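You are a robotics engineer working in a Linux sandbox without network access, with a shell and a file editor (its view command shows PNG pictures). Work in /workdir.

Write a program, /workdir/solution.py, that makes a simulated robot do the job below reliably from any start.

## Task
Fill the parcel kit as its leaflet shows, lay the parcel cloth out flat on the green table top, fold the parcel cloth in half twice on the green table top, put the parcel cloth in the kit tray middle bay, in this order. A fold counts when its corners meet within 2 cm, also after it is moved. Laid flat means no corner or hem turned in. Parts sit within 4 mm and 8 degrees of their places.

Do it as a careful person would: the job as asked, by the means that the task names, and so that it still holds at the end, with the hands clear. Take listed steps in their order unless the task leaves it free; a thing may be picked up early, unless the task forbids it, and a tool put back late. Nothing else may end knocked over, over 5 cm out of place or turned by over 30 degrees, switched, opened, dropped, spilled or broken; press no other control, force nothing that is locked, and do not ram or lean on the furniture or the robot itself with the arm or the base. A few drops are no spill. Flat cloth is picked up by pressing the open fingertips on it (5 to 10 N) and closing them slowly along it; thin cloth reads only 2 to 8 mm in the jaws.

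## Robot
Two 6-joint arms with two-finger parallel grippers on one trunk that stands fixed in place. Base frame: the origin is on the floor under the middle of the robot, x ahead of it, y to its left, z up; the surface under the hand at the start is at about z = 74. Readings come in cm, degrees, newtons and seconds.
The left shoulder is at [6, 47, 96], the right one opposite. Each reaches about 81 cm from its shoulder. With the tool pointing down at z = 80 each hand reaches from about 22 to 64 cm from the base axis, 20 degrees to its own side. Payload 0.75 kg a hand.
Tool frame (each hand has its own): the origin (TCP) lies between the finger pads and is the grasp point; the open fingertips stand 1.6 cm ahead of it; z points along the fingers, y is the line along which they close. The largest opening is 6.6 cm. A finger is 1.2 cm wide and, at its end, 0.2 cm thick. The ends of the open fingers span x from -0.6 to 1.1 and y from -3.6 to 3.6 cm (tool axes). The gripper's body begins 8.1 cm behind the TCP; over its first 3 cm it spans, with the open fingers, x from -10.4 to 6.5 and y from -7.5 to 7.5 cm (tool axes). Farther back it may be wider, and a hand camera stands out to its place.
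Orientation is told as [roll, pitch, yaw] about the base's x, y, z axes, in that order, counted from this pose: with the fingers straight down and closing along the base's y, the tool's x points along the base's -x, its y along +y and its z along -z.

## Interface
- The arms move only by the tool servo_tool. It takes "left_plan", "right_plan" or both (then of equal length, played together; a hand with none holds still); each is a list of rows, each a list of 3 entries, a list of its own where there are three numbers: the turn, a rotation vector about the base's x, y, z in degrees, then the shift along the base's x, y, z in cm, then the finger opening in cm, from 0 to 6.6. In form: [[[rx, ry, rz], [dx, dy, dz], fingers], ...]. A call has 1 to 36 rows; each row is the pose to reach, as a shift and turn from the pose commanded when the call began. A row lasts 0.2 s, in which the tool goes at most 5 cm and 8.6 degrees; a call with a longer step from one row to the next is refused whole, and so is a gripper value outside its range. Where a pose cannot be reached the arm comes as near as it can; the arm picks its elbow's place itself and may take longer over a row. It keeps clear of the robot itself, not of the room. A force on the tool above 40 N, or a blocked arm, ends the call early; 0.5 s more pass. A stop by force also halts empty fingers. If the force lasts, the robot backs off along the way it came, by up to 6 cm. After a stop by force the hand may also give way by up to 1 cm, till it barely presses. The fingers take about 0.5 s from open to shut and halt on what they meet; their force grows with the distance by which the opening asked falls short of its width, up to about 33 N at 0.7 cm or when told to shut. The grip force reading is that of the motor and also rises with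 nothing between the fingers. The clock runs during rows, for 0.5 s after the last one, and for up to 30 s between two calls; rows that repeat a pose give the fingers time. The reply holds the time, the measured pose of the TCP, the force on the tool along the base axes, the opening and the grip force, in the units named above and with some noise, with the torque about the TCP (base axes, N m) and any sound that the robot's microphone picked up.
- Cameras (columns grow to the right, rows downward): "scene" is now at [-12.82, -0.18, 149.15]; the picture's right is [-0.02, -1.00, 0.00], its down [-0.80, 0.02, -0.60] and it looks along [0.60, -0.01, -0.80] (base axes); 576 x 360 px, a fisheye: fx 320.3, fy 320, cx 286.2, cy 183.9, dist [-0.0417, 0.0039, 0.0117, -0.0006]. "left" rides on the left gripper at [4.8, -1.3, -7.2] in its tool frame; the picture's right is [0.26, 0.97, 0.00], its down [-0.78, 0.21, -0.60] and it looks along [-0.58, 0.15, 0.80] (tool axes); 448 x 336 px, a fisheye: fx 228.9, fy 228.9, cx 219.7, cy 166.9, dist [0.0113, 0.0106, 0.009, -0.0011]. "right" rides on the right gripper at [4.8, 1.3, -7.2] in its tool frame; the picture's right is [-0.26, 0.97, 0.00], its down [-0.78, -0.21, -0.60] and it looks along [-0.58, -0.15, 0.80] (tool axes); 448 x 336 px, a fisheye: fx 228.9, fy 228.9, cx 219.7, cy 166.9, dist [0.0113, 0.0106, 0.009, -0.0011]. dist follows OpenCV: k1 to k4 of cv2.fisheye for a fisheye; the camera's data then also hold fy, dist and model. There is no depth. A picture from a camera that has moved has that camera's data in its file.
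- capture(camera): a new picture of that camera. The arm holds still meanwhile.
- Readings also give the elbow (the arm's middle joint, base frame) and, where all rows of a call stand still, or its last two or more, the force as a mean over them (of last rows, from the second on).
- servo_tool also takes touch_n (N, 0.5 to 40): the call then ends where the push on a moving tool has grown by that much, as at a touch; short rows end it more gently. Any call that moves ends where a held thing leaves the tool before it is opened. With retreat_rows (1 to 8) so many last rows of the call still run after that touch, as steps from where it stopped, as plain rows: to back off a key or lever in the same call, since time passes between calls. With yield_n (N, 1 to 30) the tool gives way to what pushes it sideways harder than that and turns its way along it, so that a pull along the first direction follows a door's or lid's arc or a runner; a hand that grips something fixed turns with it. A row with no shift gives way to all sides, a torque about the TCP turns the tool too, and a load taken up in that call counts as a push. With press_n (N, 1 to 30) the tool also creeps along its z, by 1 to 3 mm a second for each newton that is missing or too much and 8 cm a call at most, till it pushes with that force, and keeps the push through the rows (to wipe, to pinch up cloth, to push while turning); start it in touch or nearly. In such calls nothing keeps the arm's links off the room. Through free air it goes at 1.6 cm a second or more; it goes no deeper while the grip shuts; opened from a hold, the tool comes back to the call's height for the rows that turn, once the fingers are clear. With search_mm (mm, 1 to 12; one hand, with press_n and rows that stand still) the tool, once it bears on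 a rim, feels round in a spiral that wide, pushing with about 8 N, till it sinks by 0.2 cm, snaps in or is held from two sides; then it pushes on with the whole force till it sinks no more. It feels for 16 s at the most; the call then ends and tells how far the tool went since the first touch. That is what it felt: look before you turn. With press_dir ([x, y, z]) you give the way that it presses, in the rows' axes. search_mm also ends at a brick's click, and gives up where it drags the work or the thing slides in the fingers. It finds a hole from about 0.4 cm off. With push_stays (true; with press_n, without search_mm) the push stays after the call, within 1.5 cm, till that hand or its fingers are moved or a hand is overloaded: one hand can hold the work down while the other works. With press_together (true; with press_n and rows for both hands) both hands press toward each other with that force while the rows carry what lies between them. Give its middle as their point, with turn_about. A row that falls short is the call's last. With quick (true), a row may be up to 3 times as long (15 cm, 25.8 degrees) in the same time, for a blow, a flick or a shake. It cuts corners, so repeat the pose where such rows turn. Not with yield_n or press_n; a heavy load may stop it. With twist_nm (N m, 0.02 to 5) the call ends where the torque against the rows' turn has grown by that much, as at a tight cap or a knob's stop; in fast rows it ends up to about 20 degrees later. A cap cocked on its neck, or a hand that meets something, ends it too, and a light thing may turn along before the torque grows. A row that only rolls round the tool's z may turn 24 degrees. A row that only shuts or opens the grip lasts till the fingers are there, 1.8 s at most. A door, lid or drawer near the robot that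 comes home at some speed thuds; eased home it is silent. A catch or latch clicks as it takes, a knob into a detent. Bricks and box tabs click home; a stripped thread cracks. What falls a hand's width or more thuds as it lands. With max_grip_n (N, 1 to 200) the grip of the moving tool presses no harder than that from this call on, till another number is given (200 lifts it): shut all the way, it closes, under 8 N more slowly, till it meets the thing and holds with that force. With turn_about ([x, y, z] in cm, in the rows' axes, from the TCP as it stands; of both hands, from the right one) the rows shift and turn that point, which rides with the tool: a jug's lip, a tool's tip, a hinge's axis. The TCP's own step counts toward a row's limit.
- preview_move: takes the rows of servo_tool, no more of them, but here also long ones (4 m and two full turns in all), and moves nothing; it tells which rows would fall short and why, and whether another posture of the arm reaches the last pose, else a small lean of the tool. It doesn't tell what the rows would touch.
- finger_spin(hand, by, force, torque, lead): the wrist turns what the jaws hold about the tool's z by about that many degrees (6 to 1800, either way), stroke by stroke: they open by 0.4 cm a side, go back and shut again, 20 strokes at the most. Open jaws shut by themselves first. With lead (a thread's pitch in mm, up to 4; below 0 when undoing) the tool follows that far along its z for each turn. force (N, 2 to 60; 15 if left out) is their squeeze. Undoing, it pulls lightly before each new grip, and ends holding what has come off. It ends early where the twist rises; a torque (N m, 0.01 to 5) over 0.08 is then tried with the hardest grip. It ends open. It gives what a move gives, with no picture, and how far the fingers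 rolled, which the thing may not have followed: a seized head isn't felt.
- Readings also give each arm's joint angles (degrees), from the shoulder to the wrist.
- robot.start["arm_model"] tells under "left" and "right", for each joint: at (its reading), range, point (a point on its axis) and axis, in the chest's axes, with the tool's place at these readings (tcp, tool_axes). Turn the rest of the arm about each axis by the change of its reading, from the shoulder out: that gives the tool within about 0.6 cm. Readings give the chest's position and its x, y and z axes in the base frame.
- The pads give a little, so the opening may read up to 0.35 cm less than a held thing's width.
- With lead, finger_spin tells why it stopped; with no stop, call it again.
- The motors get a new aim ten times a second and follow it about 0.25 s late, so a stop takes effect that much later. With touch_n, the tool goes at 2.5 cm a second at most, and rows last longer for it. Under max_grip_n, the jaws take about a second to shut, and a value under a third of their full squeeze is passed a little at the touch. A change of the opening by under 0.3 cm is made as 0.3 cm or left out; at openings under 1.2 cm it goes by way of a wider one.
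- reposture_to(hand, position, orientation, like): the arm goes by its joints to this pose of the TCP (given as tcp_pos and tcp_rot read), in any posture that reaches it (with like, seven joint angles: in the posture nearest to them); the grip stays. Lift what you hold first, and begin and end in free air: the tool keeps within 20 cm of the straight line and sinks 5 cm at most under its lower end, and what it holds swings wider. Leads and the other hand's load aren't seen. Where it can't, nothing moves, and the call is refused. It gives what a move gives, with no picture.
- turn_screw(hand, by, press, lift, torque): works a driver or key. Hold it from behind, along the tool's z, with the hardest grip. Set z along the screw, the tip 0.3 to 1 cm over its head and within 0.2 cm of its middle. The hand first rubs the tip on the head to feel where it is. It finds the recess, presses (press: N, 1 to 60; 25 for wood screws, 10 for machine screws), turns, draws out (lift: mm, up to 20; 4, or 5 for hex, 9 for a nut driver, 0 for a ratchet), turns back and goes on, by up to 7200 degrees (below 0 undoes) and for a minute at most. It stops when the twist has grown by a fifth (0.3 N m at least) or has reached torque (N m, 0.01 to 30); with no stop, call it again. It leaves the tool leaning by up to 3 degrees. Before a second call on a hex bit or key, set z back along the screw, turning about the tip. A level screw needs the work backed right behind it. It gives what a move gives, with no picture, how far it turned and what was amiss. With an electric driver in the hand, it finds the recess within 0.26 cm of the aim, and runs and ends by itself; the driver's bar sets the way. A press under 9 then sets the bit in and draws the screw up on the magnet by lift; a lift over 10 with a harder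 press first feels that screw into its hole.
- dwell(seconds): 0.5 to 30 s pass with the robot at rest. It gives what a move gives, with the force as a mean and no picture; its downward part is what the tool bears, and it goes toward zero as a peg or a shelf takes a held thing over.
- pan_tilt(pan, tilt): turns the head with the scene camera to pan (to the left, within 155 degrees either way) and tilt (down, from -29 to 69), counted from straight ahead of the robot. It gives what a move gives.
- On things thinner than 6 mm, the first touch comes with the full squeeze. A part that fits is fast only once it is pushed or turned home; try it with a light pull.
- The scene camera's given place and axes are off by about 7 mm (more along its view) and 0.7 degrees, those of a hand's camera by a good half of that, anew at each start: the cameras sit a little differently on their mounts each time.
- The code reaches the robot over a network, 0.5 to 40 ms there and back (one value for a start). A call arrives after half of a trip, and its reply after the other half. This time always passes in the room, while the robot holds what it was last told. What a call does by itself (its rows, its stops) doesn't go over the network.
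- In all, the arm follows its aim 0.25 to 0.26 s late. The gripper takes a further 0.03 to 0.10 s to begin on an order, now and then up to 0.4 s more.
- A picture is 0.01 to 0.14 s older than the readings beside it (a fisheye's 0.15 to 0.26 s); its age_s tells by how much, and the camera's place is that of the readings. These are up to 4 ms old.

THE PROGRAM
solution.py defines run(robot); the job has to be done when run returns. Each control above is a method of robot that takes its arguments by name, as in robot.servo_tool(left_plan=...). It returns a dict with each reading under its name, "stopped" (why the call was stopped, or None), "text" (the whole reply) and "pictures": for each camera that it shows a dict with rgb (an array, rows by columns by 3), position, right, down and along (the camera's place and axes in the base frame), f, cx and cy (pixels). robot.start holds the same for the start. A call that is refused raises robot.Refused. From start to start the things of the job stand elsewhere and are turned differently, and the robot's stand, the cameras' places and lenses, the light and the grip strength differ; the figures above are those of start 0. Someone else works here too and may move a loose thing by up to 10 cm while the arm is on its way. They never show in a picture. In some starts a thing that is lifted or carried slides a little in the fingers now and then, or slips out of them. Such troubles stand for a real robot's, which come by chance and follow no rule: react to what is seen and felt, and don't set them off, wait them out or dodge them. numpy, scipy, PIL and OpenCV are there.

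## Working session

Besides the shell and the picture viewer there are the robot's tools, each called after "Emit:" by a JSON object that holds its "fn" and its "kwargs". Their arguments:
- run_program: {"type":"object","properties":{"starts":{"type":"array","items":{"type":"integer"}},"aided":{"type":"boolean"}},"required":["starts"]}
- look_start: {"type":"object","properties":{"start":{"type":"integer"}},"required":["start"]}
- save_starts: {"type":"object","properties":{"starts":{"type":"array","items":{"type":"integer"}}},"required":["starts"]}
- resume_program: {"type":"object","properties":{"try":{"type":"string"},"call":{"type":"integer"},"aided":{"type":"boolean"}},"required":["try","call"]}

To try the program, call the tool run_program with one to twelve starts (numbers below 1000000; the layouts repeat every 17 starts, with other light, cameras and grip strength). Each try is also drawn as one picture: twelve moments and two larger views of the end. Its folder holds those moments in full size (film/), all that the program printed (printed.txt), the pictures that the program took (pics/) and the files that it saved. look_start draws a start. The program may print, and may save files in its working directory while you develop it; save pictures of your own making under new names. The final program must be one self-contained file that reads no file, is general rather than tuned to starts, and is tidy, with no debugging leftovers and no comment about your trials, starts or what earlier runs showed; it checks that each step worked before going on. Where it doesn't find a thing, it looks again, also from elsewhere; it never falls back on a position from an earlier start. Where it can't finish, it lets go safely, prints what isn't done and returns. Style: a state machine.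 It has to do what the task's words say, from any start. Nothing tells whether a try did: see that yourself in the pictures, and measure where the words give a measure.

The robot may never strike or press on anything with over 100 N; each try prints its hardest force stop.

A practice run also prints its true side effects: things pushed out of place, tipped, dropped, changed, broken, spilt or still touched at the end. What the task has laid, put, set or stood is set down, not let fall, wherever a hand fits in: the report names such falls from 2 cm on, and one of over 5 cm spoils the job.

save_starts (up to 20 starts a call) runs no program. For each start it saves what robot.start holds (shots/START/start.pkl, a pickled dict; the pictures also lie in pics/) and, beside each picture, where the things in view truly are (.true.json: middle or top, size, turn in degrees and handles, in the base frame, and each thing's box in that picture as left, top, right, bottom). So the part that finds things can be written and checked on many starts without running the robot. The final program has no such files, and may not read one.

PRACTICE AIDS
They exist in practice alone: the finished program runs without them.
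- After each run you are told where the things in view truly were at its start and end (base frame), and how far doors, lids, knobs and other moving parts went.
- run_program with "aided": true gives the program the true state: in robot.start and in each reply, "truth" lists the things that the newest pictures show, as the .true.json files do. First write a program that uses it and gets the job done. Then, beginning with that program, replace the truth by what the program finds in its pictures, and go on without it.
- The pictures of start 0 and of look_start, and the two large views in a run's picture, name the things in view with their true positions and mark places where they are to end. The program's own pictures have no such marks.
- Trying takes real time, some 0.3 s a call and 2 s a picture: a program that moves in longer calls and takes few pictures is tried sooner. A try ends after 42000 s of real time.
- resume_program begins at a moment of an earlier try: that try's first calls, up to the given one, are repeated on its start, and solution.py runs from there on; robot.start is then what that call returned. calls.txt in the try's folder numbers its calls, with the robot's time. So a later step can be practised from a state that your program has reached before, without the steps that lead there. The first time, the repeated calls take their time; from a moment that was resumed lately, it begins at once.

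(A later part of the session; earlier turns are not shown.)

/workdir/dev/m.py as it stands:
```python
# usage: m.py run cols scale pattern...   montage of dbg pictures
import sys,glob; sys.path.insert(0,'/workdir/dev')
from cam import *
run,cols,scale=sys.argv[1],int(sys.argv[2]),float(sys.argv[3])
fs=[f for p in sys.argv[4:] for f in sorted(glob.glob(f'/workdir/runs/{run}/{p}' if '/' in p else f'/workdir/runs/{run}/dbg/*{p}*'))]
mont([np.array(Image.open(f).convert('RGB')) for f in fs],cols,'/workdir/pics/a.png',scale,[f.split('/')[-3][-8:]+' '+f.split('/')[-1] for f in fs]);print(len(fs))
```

View /workdir/pics/b.png

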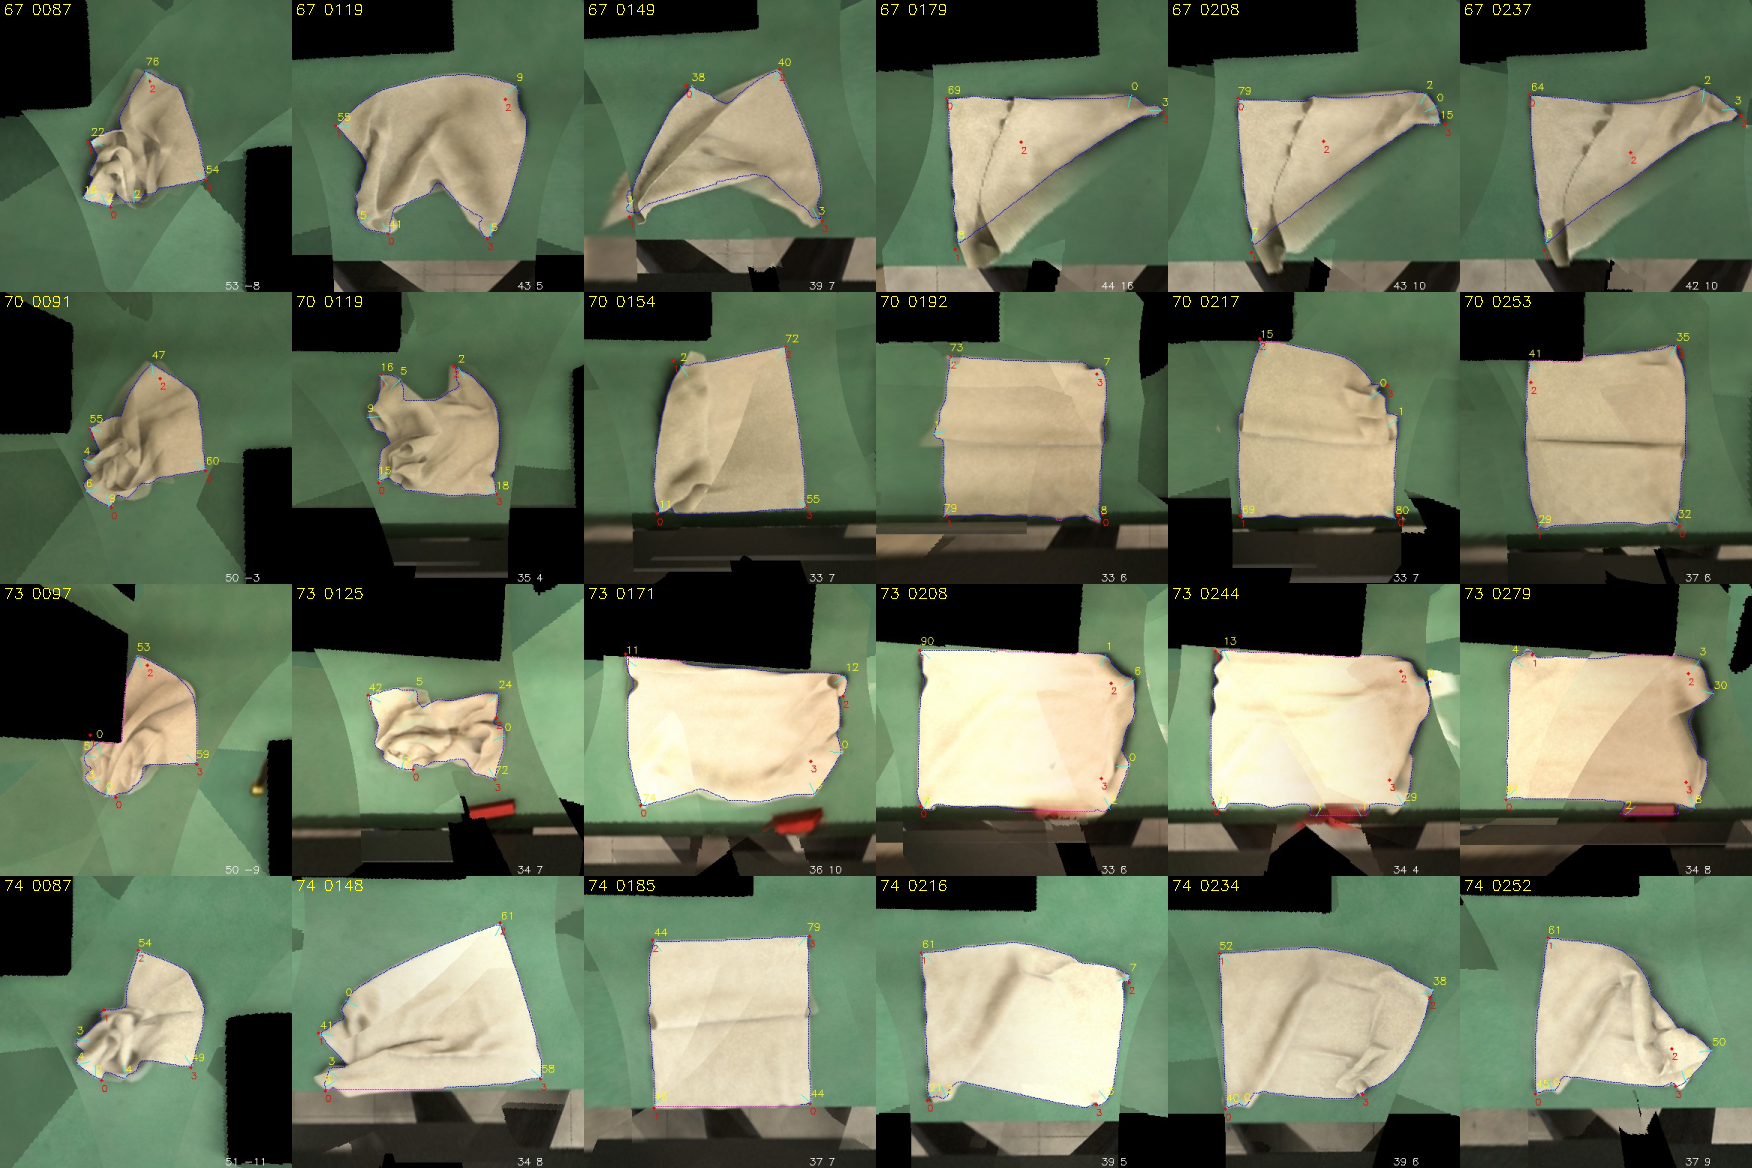

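View /workdir/pics/a.png

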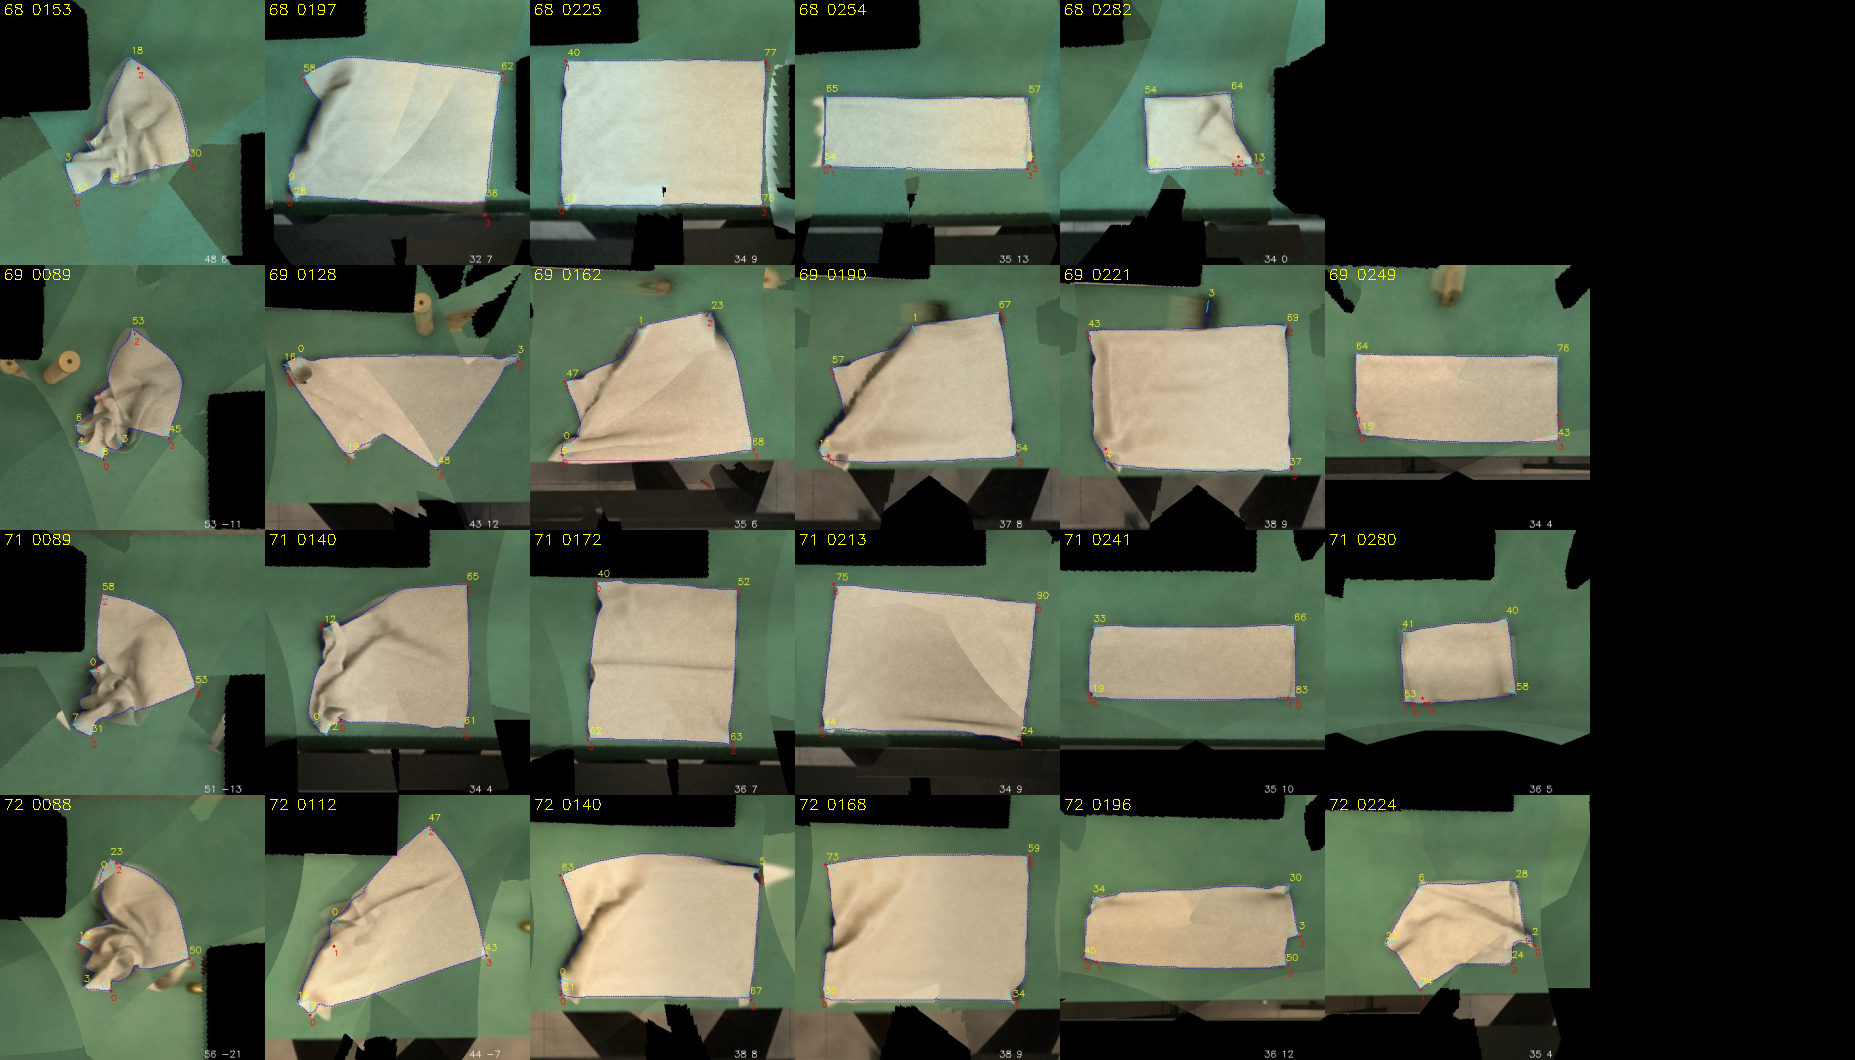

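```bash
cd /workdir && for s in 68 71 69 72; do echo "=== $s"; grep -E "VARIANT|XP |lifted|fold2 way|stow way|aim|RETRY|EXCEP|TEXT|TRUE look" runs/017_start$s/log.txt | awk '/XP flat/{buf=""} {buf=buf"\n"$0} END{print buf}' | cut -c1-330; done
```

```text
=== 68

[225 490] XP flat? 2 seen fold true True 0.98 [29.16 40.71 29.33 41.22]
[226 494] TEXT left joints allow a turn about the tool's z of: [110.0, -230.0] | right joints allow a turn about the tool's z of: [200.0, -140.0]
[229 496] TEXT left joints allow a turn about the tool's z of: [110.0, -230.0] | right joints allow a turn about the tool's z of: [200.0, -140.0]
[230 497] TEXT left joints allow a turn about the tool's z of: [110.0, -240.0] | right joints allow a turn about the tool's z of: [200.0, -140.0]
[231 499] TEXT left joints allow a turn about the tool's z of: [110.0, -240.0] | right joints allow a turn about the tool's z of: [200.0, -140.0]
[232 504] TEXT left joints allow a turn about the tool's z of: [110.0, -240.0] | right joints allow a turn about the tool's z of: [200.0, -140.0] | stopped in row 12 (right hand): the held thing left the tool; the commanded pose is now the measured one
[233 511] TEXT left joints allow a turn about the tool's z of: [110.0, -240.0] | right joints allow a turn about the tool's z of: [200.0, -140.0]
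[234 512] TEXT left joints allow a turn about the tool's z of: [110.0, -230.0] | right joints allow a turn about the tool's z of: [200.0, -140.0]
[234 512] lifted 0 ((left 5.50 0.88) (right 5.50 0.24))
[237 516] TEXT left joints allow a turn about the tool's z of: [120.0, -220.0] | right joints allow a turn about the tool's z of: [190.0, -150.0]
[242 522] TEXT left joints allow a turn about the tool's z of: [110.0, -240.0] | right joints allow a turn about the tool's z of: [210.0, -140.0]
[246 524] TEXT left joints allow a turn about the tool's z of: [110.0, -240.0] | right joints allow a turn about the tool's z of: [210.0, -140.0]
[250 527] TEXT left joints allow a turn about the tool's z of: [100.0, -240.0] | right joints allow a turn about the tool's z of: [210.0, -140.0]
[251 529] TEXT left joints allow a turn about the tool's z of: [70.0, -270.0] | right joints allow a turn about the tool's z of: [250.0, -90.0]
[254 529] TRUE look ((28.71 33.86 75.20) (28.02 32.36 74.10) (29.05 -8.74 74.10) (27.54 -7.65 74.30)) open 0.50 top 75.60 d01 2.0 d32 1.9 d03 41.5 d12 41.1 max 42.6
[254 529] XP one hand
[254 529] fold2 way 0 0.53 (P(29.04 29.53 75.79|x -0.7|z -0.070 -0.043 -0.997))
[255 535] TEXT left joints allow a turn about the tool's z of: [10.0, -330.0] | right joints allow a turn about the tool's z of: [180.0, -170.0]
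[258 535] XP before fold spread 42.6 rel ((0.40 21.40 1.20) (-0.30 19.90 0.10) (0.70 -21.20 0.10) (-0.80 -20.10 0.30)) tool ((l 0 (-0.30 -1.80 4.40)) (l 1 (-0.90 -0.40 5.60)))
[259 537] TEXT left joints allow a turn about the tool's z of: [10.0, -330.0]
[260 539] TEXT left joints allow a turn about the tool's z of: [10.0, -330.0]
[261 540] TEXT left joints allow a turn about the tool's z of: [10.0, -330.0]
[262 544] TEXT left joints allow a turn about the tool's z of: [20.0, -330.0]
[263 546] TEXT left joints allow a turn about the tool's z of: [20.0, -330.0]
[263 546] lifted 0 ((left 5.30 0.37))
[266 546] XP taken spread 37.8 rel ((0.90 18.60 3.90) (-0.10 18.50 1.90) (0.40 -19.20 0.10) (-1.10 -17.90 0.30)) tool ((l 0 (-0.30 -0.10 -2.10)) (l 1 (-1.20 -0.10 -0.00)))
[267 552] TEXT left joints allow a turn about the tool's z of: [60.0, -290.0]
[269 552] TRUE aim ((29.03 -6.14 82.40) (28.33 -6.14 80.40) (28.65 -8.24 74.20) (27.14 -6.95 74.40)) open 0.22 top 82.80 d01 2.1 d32 2.0 d03 8.3 d12 6.6 max 8.5
[269 552] XP aim spread 2.1 rel ((0.70 0.70 8.40) (0.00 0.70 6.40) (0.40 -1.40 0.20) (-1.10 -0.10 0.40)) tool ((l 0 (-0.10 -0.00 -2.30)) (l 1 (-0.80 -0.00 -0.30)) (l 2 (-0.50 2.10 5.90)) (l 3 (-2.10 0.80 5.70)))
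[269 552] aim [-0.49  0.04  0.  ] [28.38 -8.03 75.5 ]
[270 554] TEXT left joints allow a turn about the tool's z of: [50.0, -290.0]
[272 554] XP landed spread 2.1 rel ((0.20 0.50 4.40) (-0.60 0.10 2.40) (1.00 -0.90 0.10) (-0.70 0.30 0.10)) tool ((l 0 (-0.20 0.10 -2.30)) (l 1 (-0.90 0.10 -0.20)) (l 2 (0.90 0.50 2.20)) (l 3 (-0.90 -0.60 2.00)))
[273 556] TEXT left joints allow a turn about the tool's z of: [50.0, -290.0]
[275 556] XP opened spread 2.2 rel ((-0.40 0.40 4.90) (-0.60 0.20 1.40) (1.30 -0.90 0.10) (-0.30 0.20 0.10)) tool ((l 0 (-1.10 0.10 -2.70)) (l 1 (-1.10 -0.40 0.70)) (l 2 (0.90 0.50 2.20)) (l 3 (-0.80 -0.70 2.00)))
[276 558] TEXT left joints allow a turn about the tool's z of: [50.0, -290.0]
[278 558] XP folded spread 5.1 rel ((-0.20 -3.20 2.60) (-0.70 0.70 1.30) (1.20 0.70 0.10) (-0.40 1.90 0.10)) tool ()
[279 564] TEXT left joints allow a turn about the tool's z of: [70.0, -270.0] | right joints allow a turn about the tool's z of: [240.0, -100.0]
[282 564] TRUE look ((27.69 -13.15 76.60) (27.26 -9.25 75.30) (29.16 -9.24 74.10) (27.55 -8.05 74.10)) open 0.25 top 77.10 d01 4.1 d32 2.0 d03 5.7 d12 2.2 max 5.7
[282 564] stow way 45 1 1.52
[282 564] stow way 45 -1 2.61
[282 564] XP stow 45 ((-1.10 0.30) (2.80 0.60) (2.70 2.40) (4.00 1.10)) (P(29.67 -7.23 76.01|x -38.3|z 0.011 0.125 -0.992) P(24.11 -25.89 76.67|x -130.1|z -0.147 0.147 -0.978))
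[283 570] TEXT left joints allow a turn about the tool's z of: [160.0, -190.0] | right joints allow a turn about the tool's z of: [250.0, -90.0]
[286 570] XP before stow spread 5.1 rel ((-0.20 -3.20 2.60) (-0.70 0.70 1.30) (1.20 0.70 0.10) (-0.40 1.90 0.10)) tool ((r 0 (2.20 2.00 2.20)) (r 1 (-0.50 -0.60 4.00)) (r 2 (1.10 -1.70 5.20)) (r 3 (-0.90 -1.60 5.30)))
[287 572] TEXT right joints allow a turn about the tool's z of: [250.0, -90.0]
[288 574] TEXT right joints allow a turn about the tool's z of: [250.0, -90.0]
[289 575] TEXT right joints allow a turn about the tool's z of: [250.0, -90.0]
[290 580] TEXT right joints allow a turn about the tool's z of: [250.0, -90.0]
[291 582] TEXT right joints allow a turn about the tool's z of: [250.0, -90.0]
[291 582] lifted 0 ((right 6.60 0.24))
[294 582] XP taken spread 2.8 rel ((-1.00 -1.30 2.00) (1.30 0.30 4.40) (0.80 -0.10 0.10) (-1.00 1.10 0.10)) tool ((r 0 (0.30 2.90 -0.20)) (r 1 (0.90 -0.10 -2.30)) (r 2 (1.10 1.00 1.90)) (r 3 (-1.10 1.20 2.00)))
[295 590] TEXT right joints allow a turn about the tool's z of: [220.0, -120.0]
[296 591] TEXT right joints allow a turn about the tool's z of: [220.0, -120.0]
[298 591] XP hanging spread 14.7 rel ((2.80 -6.20 28.10) (4.90 -5.40 27.50) (-3.80 5.20 1.10) (-3.90 6.30 0.50)) tool ((r 0 (2.50 1.70 -3.20)) (r 1 (0.80 0.40 -2.40)))
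[299 597] TEXT right joints allow a turn about the tool's z of: [200.0, -150.0]
[301 597] XP landed spread 12.8 rel ((-6.60 1.90 0.70) (-4.70 0.50 3.30) (5.60 -1.80 0.70) (5.60 -0.60 0.50)) tool ((r 0 (1.20 1.80 0.70)) (r 1 (1.00 0.10 -2.30)))
[302 598] TEXT right joints allow a turn about the tool's z of: [200.0, -150.0]
[304 598] XP opened spread 13.0 rel ((-6.80 1.50 0.50) (-4.60 1.20 3.50) (5.70 -2.00 0.70) (5.60 -0.80 0.50)) tool ((r 0 (1.50 1.80 0.80)) (r 1 (0.20 0.50 -2.50)))
[305 602] TEXT right joints allow a turn about the tool's z of: [180.0, -160.0]
[307 602] XP stowed spread 13.0 rel ((-6.70 1.50 0.50) (-4.90 1.30 3.70) (5.80 -2.00 0.70) (5.70 -0.80 0.50)) tool ()
[308 606] TEXT right joints allow a turn about the tool's z of: [300.0, -40.0]
=== 71

[213 451] XP flat? 3 seen fold true False 0.96 [27.4  40.53 29.1  41.54]
[214 455] TEXT left joints allow a turn about the tool's z of: [110.0, -240.0] | right joints allow a turn about the tool's z of: [200.0, -140.0]
[217 456] TEXT left joints allow a turn about the tool's z of: [110.0, -240.0] | right joints allow a turn about the tool's z of: [200.0, -140.0]
[218 458] TEXT left joints allow a turn about the tool's z of: [110.0, -240.0] | right joints allow a turn about the tool's z of: [200.0, -140.0]
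[219 459] TEXT left joints allow a turn about the tool's z of: [110.0, -240.0] | right joints allow a turn about the tool's z of: [200.0, -140.0]
[220 468] TEXT left joints allow a turn about the tool's z of: [110.0, -240.0] | right joints allow a turn about the tool's z of: [200.0, -140.0]
[221 470] TEXT left joints allow a turn about the tool's z of: [110.0, -240.0] | right joints allow a turn about the tool's z of: [200.0, -140.0]
[221 470] lifted 0 ((left 5.50 0.22) (right 5.50 0.22))
[224 474] TEXT left joints allow a turn about the tool's z of: [130.0, -210.0] | right joints allow a turn about the tool's z of: [200.0, -150.0]
[229 479] TEXT left joints allow a turn about the tool's z of: [110.0, -230.0] | right joints allow a turn about the tool's z of: [210.0, -130.0]
[233 482] TEXT left joints allow a turn about the tool's z of: [110.0, -230.0] | right joints allow a turn about the tool's z of: [210.0, -130.0]
[237 485] TEXT left joints allow a turn about the tool's z of: [110.0, -230.0] | right joints allow a turn about the tool's z of: [220.0, -130.0]
[238 488] TEXT left joints allow a turn about the tool's z of: [190.0, -150.0] | right joints allow a turn about the tool's z of: [130.0, -210.0]
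[241 488] TRUE look ((27.39 -10.57 74.10) (27.40 -9.17 74.30) (28.50 31.63 74.20) (27.49 30.94 74.50)) open 0.50 top 75.40 d01 1.4 d32 1.3 d03 41.5 d12 40.8 max 42.2
[241 488] fold2 way 8 5.57 (P(28.55 -6.25 76.02|x 179.0|z 0.407 0.041 -0.913) P(40.50 -5.90 75.75|x -179.7|z -0.070 0.043 -0.997))
[242 491] TEXT right joints allow a turn about the tool's z of: [130.0, -210.0]
[243 495] TEXT left joints allow a turn about the tool's z of: [260.0, -80.0]
[244 496] TEXT left joints allow a turn about the tool's z of: [250.0, -90.0] | right joints allow a turn about the tool's z of: [130.0, -220.0]
[249 496] XP before fold spread 42.2 rel ((-0.30 -21.30 0.10) (-0.30 -19.90 0.30) (0.80 20.90 0.20) (-0.20 20.20 0.50)) tool ((l 0 (3.80 -1.90 4.40)) (l 1 (3.70 -0.50 4.30)))
[250 498] TEXT left joints allow a turn about the tool's z of: [120.0, -90.0] | right joints allow a turn about the tool's z of: [130.0, -210.0]
[251 500] TEXT left joints allow a turn about the tool's z of: [120.0, -90.0] | right joints allow a turn about the tool's z of: [130.0, -210.0]
[252 502] TEXT left joints allow a turn about the tool's z of: [60.0, -70.0] | right joints allow a turn about the tool's z of: [130.0, -210.0]
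[253 505] TEXT left joints allow a turn about the tool's z of: [120.0, -80.0] | right joints allow a turn about the tool's z of: [130.0, -220.0]
[254 507] TEXT left joints allow a turn about the tool's z of: [260.0, -90.0] | right joints allow a turn about the tool's z of: [130.0, -220.0]
[254 507] lifted 0 ((left 5.30 0.29) (right 5.30 0.43))
[259 507] XP taken spread 37.2 rel ((-0.30 -18.30 1.70) (-0.10 -18.50 4.60) (0.70 18.70 0.20) (-0.30 18.00 0.40)) tool ((l 0 (1.40 0.00 -0.50)) (l 1 (-0.00 -0.00 -3.00)))
[260 514] TEXT left joints allow a turn about the tool's z of: [270.0, -80.0] | right joints allow a turn about the tool's z of: [120.0, -220.0]
[263 514] TRUE aim ((26.94 5.24 78.90) (27.24 5.54 81.90) (28.70 10.82 74.20) (27.69 9.93 74.40)) open 0.26 top 82.10 d01 3.0 d32 1.4 d03 6.5 d12 9.5 max 9.5
[263 514] XP aim spread 5.9 rel ((-0.70 -2.60 4.90) (-0.40 -2.30 7.90) (1.10 2.90 0.20) (0.00 2.00 0.40)) tool ((l 0 (1.40 0.00 -0.30)) (l 1 (-0.10 0.10 -2.90)) (l 3 (2.40 5.20 3.70)))
[263 514] aim [-1.22  0.19  0.  ] [29.41 10.58 75.5 ]
[264 517] TEXT left joints allow a turn about the tool's z of: [120.0, -70.0] | right joints allow a turn about the tool's z of: [140.0, -210.0]
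[267 517] XP landed spread 1.9 rel ((-0.30 -0.40 1.00) (-0.10 -0.10 4.00) (0.80 1.00 0.10) (-0.30 -0.40 0.10)) tool ((l 0 (1.30 -0.00 -0.20)) (l 1 (-0.10 -0.00 -2.90)) (l 2 (0.60 1.60 0.90)) (l 3 (1.70 0.10 0.60)))
[268 524] TEXT left joints allow a turn about the tool's z of: [120.0, -70.0] | right joints allow a turn about the tool's z of: [140.0, -210.0]
[271 524] XP opened spread 2.5 rel ((-0.50 -0.80 1.30) (0.10 -0.60 4.20) (0.70 1.40 0.10) (-0.30 -0.10 0.10)) tool ((l 0 (1.40 -0.80 -0.60)) (l 1 (-0.30 -0.90 -3.10)) (l 2 (0.70 1.50 0.70)) (l 3 (1.70 -0.00 0.50)))
[272 527] TEXT left joints allow a turn about the tool's z of: [260.0, -80.0] | right joints allow a turn about the tool's z of: [130.0, -210.0]
[275 527] XP folded spread 5.2 rel ((-0.50 0.80 1.50) (-0.10 2.70 0.80) (0.80 -1.10 0.10) (-0.20 -2.50 0.10)) tool ()
[276 529] TEXT left joints allow a turn about the tool's z of: [230.0, -120.0]
[277 536] TEXT right joints allow a turn about the tool's z of: [110.0, -230.0]
[280 536] TRUE look ((27.63 13.93 75.50) (28.04 15.83 74.80) (29.01 12.02 74.10) (27.99 10.63 74.10)) open 0.28 top 76.20 d01 2.1 d32 1.7 d03 3.6 d12 4.0 max 5.2
[280 536] stow way 90 1 4.62
[280 536] stow way 90 -1 3.01
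[280 536] XP stow 90 ((1.90 0.00) (0.00 0.50) (3.90 1.30) (5.20 0.20)) (P(33.28 12.52 76.24|x -83.7|z 0.069 0.412 -0.909) P(41.49 -41.98 76.70|x 178.6|z 0.000 0.000 -1.000))
[281 541] TEXT left joints allow a turn about the tool's z of: [160.0, -180.0]
[282 545] TEXT right joints allow a turn about the tool's z of: [210.0, -140.0]
[285 545] XP before stow spread 5.2 rel ((-0.50 0.80 1.50) (-0.10 2.70 0.80) (0.80 -1.10 0.10) (-0.20 -2.50 0.10)) tool ((r 0 (0.60 3.00 4.40)) (r 1 (-0.80 2.60 5.80)) (r 2 (3.10 1.90 5.00)) (r 3 (4.20 3.00 4.30)))
[286 547] TEXT right joints allow a turn about the tool's z of: [210.0, -140.0]
[287 548] TEXT right joints allow a turn about the tool's z of: [210.0, -140.0]
[288 550] TEXT right joints allow a turn about the tool's z of: [210.0, -140.0]
[289 554] TEXT right joints allow a turn about the tool's z of: [210.0, -130.0]
[290 556] TEXT right joints allow a turn about the tool's z of: [210.0, -130.0]
[290 556] lifted 0 ((right 6.60 0.94))
[293 556] XP taken spread 4.4 rel ((1.10 0.90 3.60) (0.80 1.80 2.40) (-0.40 -0.70 0.10) (-1.60 -1.90 0.30)) tool ((r 0 (-1.60 0.30 -1.20)) (r 1 (-2.00 0.70 0.20)) (r 2 (1.10 2.30 1.20)) (r 3 (1.90 3.60 0.40)))
[294 564] TEXT right joints allow a turn about the tool's z of: [90.0, -250.0]
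[295 567] TEXT right joints allow a turn about the tool's z of: [120.0, -220.0]
[297 567] XP hanging spread 26.4 rel ((-4.90 -11.60 26.40) (-4.40 -9.20 4.60) (4.90 12.90 0.20) (4.40 8.00 2.70)) tool ((r 0 (-1.40 0.20 -1.50)))
[298 572] TEXT right joints allow a turn about the tool's z of: [160.0, -180.0]
[300 572] XP landed spread 24.0 rel ((12.00 -5.40 2.60) (-8.30 -12.20 3.50) (-1.80 10.90 0.20) (-1.90 6.60 3.00)) tool ((r 0 (-1.30 0.30 -1.50)))
[301 574] TEXT right joints allow a turn about the tool's z of: [160.0, -180.0]
[303 574] XP opened spread 24.0 rel ((12.10 -4.60 2.40) (-8.30 -12.50 3.50) (-1.80 10.70 0.20) (-1.90 6.40 3.10)) tool ((r 0 (-1.40 1.40 -1.50)))
[304 577] TEXT right joints allow a turn about the tool's z of: [160.0, -180.0]
[306 577] XP stowed spread 24.0 rel ((12.10 -4.60 2.40) (-8.30 -12.50 3.50) (-1.80 10.70 0.20) (-1.90 6.40 3.10)) tool ()
[307 582] TEXT right joints allow a turn about the tool's z of: [30.0, -320.0]
=== 69

[221 464] XP flat? 4 seen spread true False 0.94 [24.25 40.81 29.2  37.96]
[222 468] TEXT left joints allow a turn about the tool's z of: [110.0, -240.0] | right joints allow a turn about the tool's z of: [220.0, -130.0]
[225 470] TEXT left joints allow a turn about the tool's z of: [110.0, -240.0] | right joints allow a turn about the tool's z of: [220.0, -130.0]
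[226 471] TEXT left joints allow a turn about the tool's z of: [110.0, -240.0] | right joints allow a turn about the tool's z of: [220.0, -130.0]
[227 473] TEXT left joints allow a turn about the tool's z of: [110.0, -240.0] | right joints allow a turn about the tool's z of: [220.0, -130.0]
[228 483] TEXT left joints allow a turn about the tool's z of: [110.0, -240.0] | right joints allow a turn about the tool's z of: [220.0, -130.0]
[229 485] TEXT left joints allow a turn about the tool's z of: [110.0, -240.0] | right joints allow a turn about the tool's z of: [220.0, -130.0]
[229 485] lifted 0 ((left 5.50 0.94) (right 5.50 0.86))
[232 490] TEXT left joints allow a turn about the tool's z of: [140.0, -210.0] | right joints allow a turn about the tool's z of: [200.0, -140.0]
[237 495] TEXT left joints allow a turn about the tool's z of: [120.0, -230.0] | right joints allow a turn about the tool's z of: [220.0, -120.0]
[241 498] TEXT left joints allow a turn about the tool's z of: [120.0, -230.0] | right joints allow a turn about the tool's z of: [220.0, -120.0]
[245 500] TEXT left joints allow a turn about the tool's z of: [110.0, -230.0] | right joints allow a turn about the tool's z of: [220.0, -120.0]
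[246 504] TEXT left joints allow a turn about the tool's z of: [200.0, -150.0] | right joints allow a turn about the tool's z of: [140.0, -200.0]
[249 504] TRUE look ((27.01 24.58 75.50) (30.61 25.11 74.20) (30.20 -15.90 74.40) (25.10 -15.94 74.20)) open 0.58 top 75.60 d01 3.9 d32 5.1 d03 40.6 d12 41.0 max 41.4
[250 510] TEXT left joints allow a turn about the tool's z of: [210.0, -130.0] | right joints allow a turn about the tool's z of: [290.0, -50.0]
[251 512] TEXT left joints allow a turn about the tool's z of: [220.0, -130.0] | right joints allow a turn about the tool's z of: [290.0, -50.0]
[254 514] TEXT left joints allow a turn about the tool's z of: [220.0, -130.0] | right joints allow a turn about the tool's z of: [290.0, -50.0]
[255 516] TEXT left joints allow a turn about the tool's z of: [220.0, -130.0] | right joints allow a turn about the tool's z of: [290.0, -50.0]
[256 517] TEXT left joints allow a turn about the tool's z of: [220.0, -130.0] | right joints allow a turn about the tool's z of: [290.0, -50.0]
[257 522] TEXT left joints allow a turn about the tool's z of: [220.0, -130.0] | right joints allow a turn about the tool's z of: [290.0, -50.0]
[258 524] TEXT left joints allow a turn about the tool's z of: [220.0, -130.0] | right joints allow a turn about the tool's z of: [290.0, -50.0]
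[258 524] lifted 0 ((left 6.40 0.34) (right 6.40 0.34))
[261 529] TEXT left joints allow a turn about the tool's z of: [220.0, -130.0] | right joints allow a turn about the tool's z of: [300.0, -50.0]
[266 536] TEXT left joints allow a turn about the tool's z of: [210.0, -140.0] | right joints allow a turn about the tool's z of: [290.0, -50.0]
[270 538] TEXT left joints allow a turn about the tool's z of: [210.0, -140.0] | right joints allow a turn about the tool's z of: [290.0, -50.0]
[274 541] TEXT left joints allow a turn about the tool's z of: [210.0, -140.0] | right joints allow a turn about the tool's z of: [290.0, -50.0]
[277 541] XP folded spread 14.6 rel ((-5.40 0.40 0.10) (6.80 0.00 0.10) (6.40 -1.90 1.10) (-7.70 1.50 0.30)) tool ()
=== 72

[168 396] XP flat? 3 seen spread true False 0.97 [27.03 41.52 29.1  38.92]
[169 400] TEXT left joints allow a turn about the tool's z of: [110.0, -240.0] | right joints allow a turn about the tool's z of: [210.0, -130.0]
[172 402] TEXT left joints allow a turn about the tool's z of: [110.0, -240.0] | right joints allow a turn about the tool's z of: [210.0, -130.0]
[173 403] TEXT left joints allow a turn about the tool's z of: [110.0, -240.0] | right joints allow a turn about the tool's z of: [210.0, -130.0]
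[174 405] TEXT left joints allow a turn about the tool's z of: [110.0, -240.0] | right joints allow a turn about the tool's z of: [210.0, -130.0]
[175 408] TEXT left joints allow a turn about the tool's z of: [110.0, -240.0] | right joints allow a turn about the tool's z of: [210.0, -130.0]
[176 410] TEXT left joints allow a turn about the tool's z of: [110.0, -240.0] | right joints allow a turn about the tool's z of: [210.0, -130.0]
[176 410] lifted 0 ((left 5.50 0.31) (right 5.50 0.24))
[179 414] TEXT left joints allow a turn about the tool's z of: [120.0, -220.0] | right joints allow a turn about the tool's z of: [190.0, -150.0]
[184 420] TEXT left joints allow a turn about the tool's z of: [110.0, -240.0] | right joints allow a turn about the tool's z of: [210.0, -130.0]
[188 428] TEXT left joints allow a turn about the tool's z of: [110.0, -240.0] | right joints allow a turn about the tool's z of: [210.0, -130.0]
[192 431] TEXT left joints allow a turn about the tool's z of: [100.0, -240.0] | right joints allow a turn about the tool's z of: [210.0, -130.0]
[193 434] TEXT left joints allow a turn about the tool's z of: [180.0, -160.0] | right joints allow a turn about the tool's z of: [130.0, -210.0]
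[196 434] TRUE look ((29.44 33.66 75.20) (28.86 31.15 74.10) (34.06 -10.11 74.40) (28.04 -7.55 74.30)) open 0.52 top 77.80 d01 2.8 d32 6.5 d03 41.2 d12 41.6 max 44.0
[196 434] XP one hand
[196 434] fold2 way 0 0.55 (P(30.51 29.52 75.75|x -177.3|z -0.067 -0.047 -0.997))
[197 440] TEXT left joints allow a turn about the tool's z of: [200.0, -150.0] | right joints allow a turn about the tool's z of: [180.0, -160.0]
[200 440] XP before fold spread 44.0 rel ((-0.70 21.90 1.20) (-1.20 19.40 0.10) (4.00 -21.90 0.40) (-2.10 -19.30 0.30)) tool ((l 0 (0.20 1.70 4.00)) (l 1 (0.80 -0.70 5.30)))
[201 442] TEXT left joints allow a turn about the tool's z of: [190.0, -150.0]
[202 444] TEXT left joints allow a turn about the tool's z of: [190.0, -150.0]
[203 445] TEXT left joints allow a turn about the tool's z of: [190.0, -150.0]
[204 449] TEXT left joints allow a turn about the tool's z of: [200.0, -150.0]
[205 451] TEXT left joints allow a turn about the tool's z of: [200.0, -140.0]
[205 451] lifted 0 ((left 5.30 0.24))
[208 451] XP taken spread 41.2 rel ((-0.50 18.40 2.70) (-0.90 20.30 0.10) (3.60 -20.70 0.50) (-2.30 -17.90 0.30)) tool ((l 0 (0.90 0.10 -0.60)) (l 1 (1.00 2.10 1.90)))
[209 457] TEXT left joints allow a turn about the tool's z of: [230.0, -110.0]
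[211 457] TRUE aim ((31.64 -7.83 80.50) (22.00 12.10 74.10) (33.45 -9.31 74.50) (27.53 -6.56 74.30)) open 0.34 top 81.70 d01 23.0 d32 6.5 d03 7.5 d12 24.3 max 24.3
[211 457] XP aim spread 24.3 rel ((3.00 -4.90 6.50) (-6.70 15.00 0.10) (4.80 -6.40 0.50) (-1.10 -3.70 0.30)) tool ((l 0 (0.80 0.00 -0.80)) (l 2 (-0.70 -0.30 5.50)))
[211 457] aim [-0.  0. -0.] [30.51 -8.34 75.5 ]
[212 460] TEXT left joints allow a turn about the tool's z of: [240.0, -110.0]
[214 460] XP landed spread 24.2 rel ((1.70 -5.30 2.70) (-6.20 15.10 0.10) (5.20 -6.30 0.30) (-0.80 -3.50 0.40)) tool ((l 0 (0.80 -0.00 -0.80)) (l 2 (-2.50 -0.60 2.00)) (l 3 (3.30 2.30 1.00)))
[215 461] TEXT left joints allow a turn about the tool's z of: [240.0, -110.0]
[217 461] XP opened spread 24.7 rel ((2.40 -7.40 1.20) (-6.40 15.80 0.10) (5.00 -5.60 0.10) (-1.00 -2.80 0.40)) tool ((l 0 (0.20 -2.50 1.30)) (l 2 (-2.60 -0.60 2.10)) (l 3 (3.30 2.30 0.90)))
[218 464] TEXT left joints allow a turn about the tool's z of: [240.0, -110.0]
[220 464] XP folded spread 25.1 rel ((2.60 -7.60 1.50) (-6.50 15.80 0.10) (5.00 -5.50 0.10) (-1.10 -2.70 0.40)) tool ()
[221 469] TEXT left joints allow a turn about the tool's z of: [270.0, -70.0] | right joints allow a turn about the tool's z of: [260.0, -80.0]
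[224 469] TRUE look ((31.07 -11.43 75.50) (22.00 12.00 74.10) (33.45 -9.31 74.10) (27.43 -6.56 74.40)) open 0.35 top 78.10 d01 25.2 d32 6.6 d03 6.2 d12 24.2 max 25.2
[224 469] stow way 0 1 inf
[224 469] stow way 0 -1 inf
[224 469] stow way 45 1 inf
[224 469] stow way 45 -1 inf
[224 469] stow way 0 1 inf
[224 469] stow way 0 -1 inf
[224 469] XP no stow plan
```

```bash
cd /workdir && ls runs/017_start71/dbg | awk -F_ '$1>=221' | tr '\n' ' '; echo; ls runs/017_start68/dbg | awk -F_ '$1>=254' | tr '\n' ' '; cat dev/dbg.py | sed -n 76,130p
```

```text
0222_pinched-left.jpg 0223_pinched-right.jpg 0226_hanging-left.jpg 0227_hanging-right.jpg 0228_hanging-scene.jpg 0230_landing-left.jpg 0231_landing-right.jpg 0232_landing-scene.jpg 0234_opened-left.jpg 0235_opened-right.jpg 0236_opened-scene.jpg 0239_v-left.jpg 0240_v-right.jpg 0241_top.jpg 0241_v-scene.jpg 0245_v-left.jpg 0246_v-right.jpg 0247_before_fold-left.jpg 0248_before_fold-right.jpg 0249_before_fold-scene.jpg 0255_pinched-left.jpg 0256_pinched-right.jpg 0257_taken-left.jpg 0258_taken-right.jpg 0259_taken-scene.jpg 0261_aim-left.jpg 0262_aim-right.jpg 0263_aim-scene.jpg 0265_landed-left.jpg 0266_landed-right.jpg 0267_landed-scene.jpg 0269_opened-left.jpg 0270_opened-right.jpg 0271_opened-scene.jpg 0273_folded-left.jpg 0274_folded-right.jpg 0275_folded-scene.jpg 0278_v-left.jpg 0279_v-right.jpg 0280_top.jpg 0280_v-scene.jpg 0283_v-right.jpg 0284_before_stow-right.jpg 0285_before_stow-scene.jpg 0291_pinched-right.jpg 0292_taken-right.jpg 0293_taken-scene.jpg 0296_hanging-right.jpg 0297_hanging-scene.jpg 0299_landed-right.jpg 0300_landed-scene.jpg 0302_opened-right.jpg 0303_opened-scene.jpg 0305_stowed-right.jpg 0306_stowed-scene.jpg 0308_check-right.jpg 
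0254_top.jpg 0254_v-scene.jpg 0256_v-left.jpg 0257_before_fold-left.jpg 0258_before_fold-scene.jpg 0264_pinched-left.jpg 0265_taken-left.jpg 0266_taken-scene.jpg 0268_aim-left.jpg 0269_aim-scene.jpg 0271_landed-left.jpg 0272_landed-scene.jpg 0274_opened-left.jpg 0275_opened-scene.jpg 0277_folded-left.jpg 0278_folded-scene.jpg 0280_v-left.jpg 0281_v-right.jpg 0282_top.jpg 0282_v-scene.jpg 0284_v-right.jpg 0285_before_stow-right.jpg 0286_before_stow-scene.jpg 0292_pinched-right.jpg 0293_taken-right.jpg 0294_taken-scene.jpg 0297_hanging-right.jpg 0298_hanging-scene.jpg 0300_landed-right.jpg 0301_landed-scene.jpg 0303_opened-right.jpg 0304_opened-scene.jpg 0306_stowed-right.jpg 0307_stowed-scene.jpg 0309_check-right.jpg def own():
    t=tc(); return None if not t or 'own_corners' not in t else np.array(t['own_corners'])@BIAS[0][:3,:3].T+BIAS[0][:3,3]
def view(c,v,name='v'):
    if ECHO[0] or QUIET[0]: return
    name+='-'+(v.arm.name if v.arm else 'scene'); snap(name,v.rgb)
    if V.get('keep'): keep('view%04d_%s'%(STATE['n'],name),dict(rgb=v.rgb,lens=v.lens,frame=v.frame,hidden=v.hidden,reference=v.reference,arm=v.arm and v.arm.name,truth=STATE.get('truth') or [],tcps=[b.tcp for b in c.rig.arms],bias=BIAS[0],tray=c.rig.things[0].T,leaflet=c.rig.things[3].T))
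def status(name):
    C=own()
    if C is not None:
        D=np.linalg.norm(C[:,None]-C,axis=-1)
        log('TRUE',name,C.round(2).tolist(),'open',tc()['lies_open'],'top',tc()['top_z'],'d01 %.1f d32 %.1f d03 %.1f d12 %.1f max %.1f'%(D[0,1],D[3,2],D[0,3],D[1,2],D.max()))
def shots(c,name):
    if not V.get('shots'): return
    for a in [a for a in c.rig.arms if a.tcp[0,3]>18 and abs(a.tcp[1,3])<56][:2]+[None]*(name!='pinched'): view(c,c.rig.picture(a),name)
    status(name); log('widths',[a.width for a in c.rig.arms],[a.tcp[:3,3] for a in c.rig.arms])
def crease(c,across):
    C=own()
    if C is None: return ''
    out=[]
    for a,b in (c.rig.arms,c.rig.arms[::-1]):
        p,q=[x.tcp[:3,:3]@(.25,0,1.6)+x.tcp[:3,3] for x in (a,b)]; d=(C-p)@across; near=np.linalg.norm(C-p,axis=1)<np.linalg.norm(C-q,axis=1)
        out.append(d[near].round(2).tolist())
    return 'true offsets %s'%out
def outline(c,vs):
    status('look')
    if ECHO[0] or QUIET[0]: return
    o=c.outline; m=o.middle; H=27; st=H/195; g=np.arange(H,-H,-st)[:390]; P=np.stack(np.meshgrid(g+m[0],g+m[1],[74.15],indexing='ij'),-1)[:,:,0]; acc=0;w=0
    for v in vs:
        k=v.sees(P)*(1/np.linalg.norm(P-v.eye,axis=-1))**8; u=v.pixel(P).astype(np.float32); acc=acc+k[...,None]*cv2.remap(v.rgb,u[...,0],u[...,1],cv2.INTER_LINEAR); w=w+k
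    im=np.ascontiguousarray(np.uint8(acc/(w[...,None]+1e-40))); U=lambda p:(int(round((m[1]+H-p[1])/st)),int(round((m[0]+H-p[0])/st)))
    for p,s in zip(o.rim,o.sure): cv2.circle(im,U(p),0,(0,0,255) if s else (255,0,255))
    for k,p in enumerate(own() if own() is not None else []): cv2.circle(im,U(p),2,(255,0,0),-1); cv2.putText(im,str(k),U(p-(2,0,0)),0,.4,(255,0,0),1)
    for k in o.corners()[:6]:
        a=np.radians(k.inward); cv2.line(im,U(k.point),U(k.point+2.3*np.array([np.cos(a),np.sin(a),0])),(0,255,255),1); cv2.putText(im,'%d'%(100*k.score),U(k.point+(1,0,0)),0,.45,(255,255,0),1)
    cv2.putText(im,'%.0f %.0f'%tuple(m[:2]),(300,385),0,.45,(255,255,255),1); snap('top',im)
def behind(corner,folds,share):
    """the true verdict, where there is one"""
    C=own()
    if C is None or not V.get('true behind'): return share
    near=C[np.argsort(np.linalg.norm(C[:,:2]-corner[:2],axis=1))[:2*folds]]
    low=near[:,2].min()<75.6; log('true behind',low,near[:,2]); return float(low)
```

```bash
cd /workdir && python3 dev/m.py 017_start71 5 0.8 0222_ 0226_ 0228_ 0230_ 0234_ 0247_ 0255_ 0256_ 0259_ 0261_ 0263_ 0265_ 0266_ 0267_ 0273_ 0274_ 0275_ 0284_ 0291_ 0293_
```

```text
20
```

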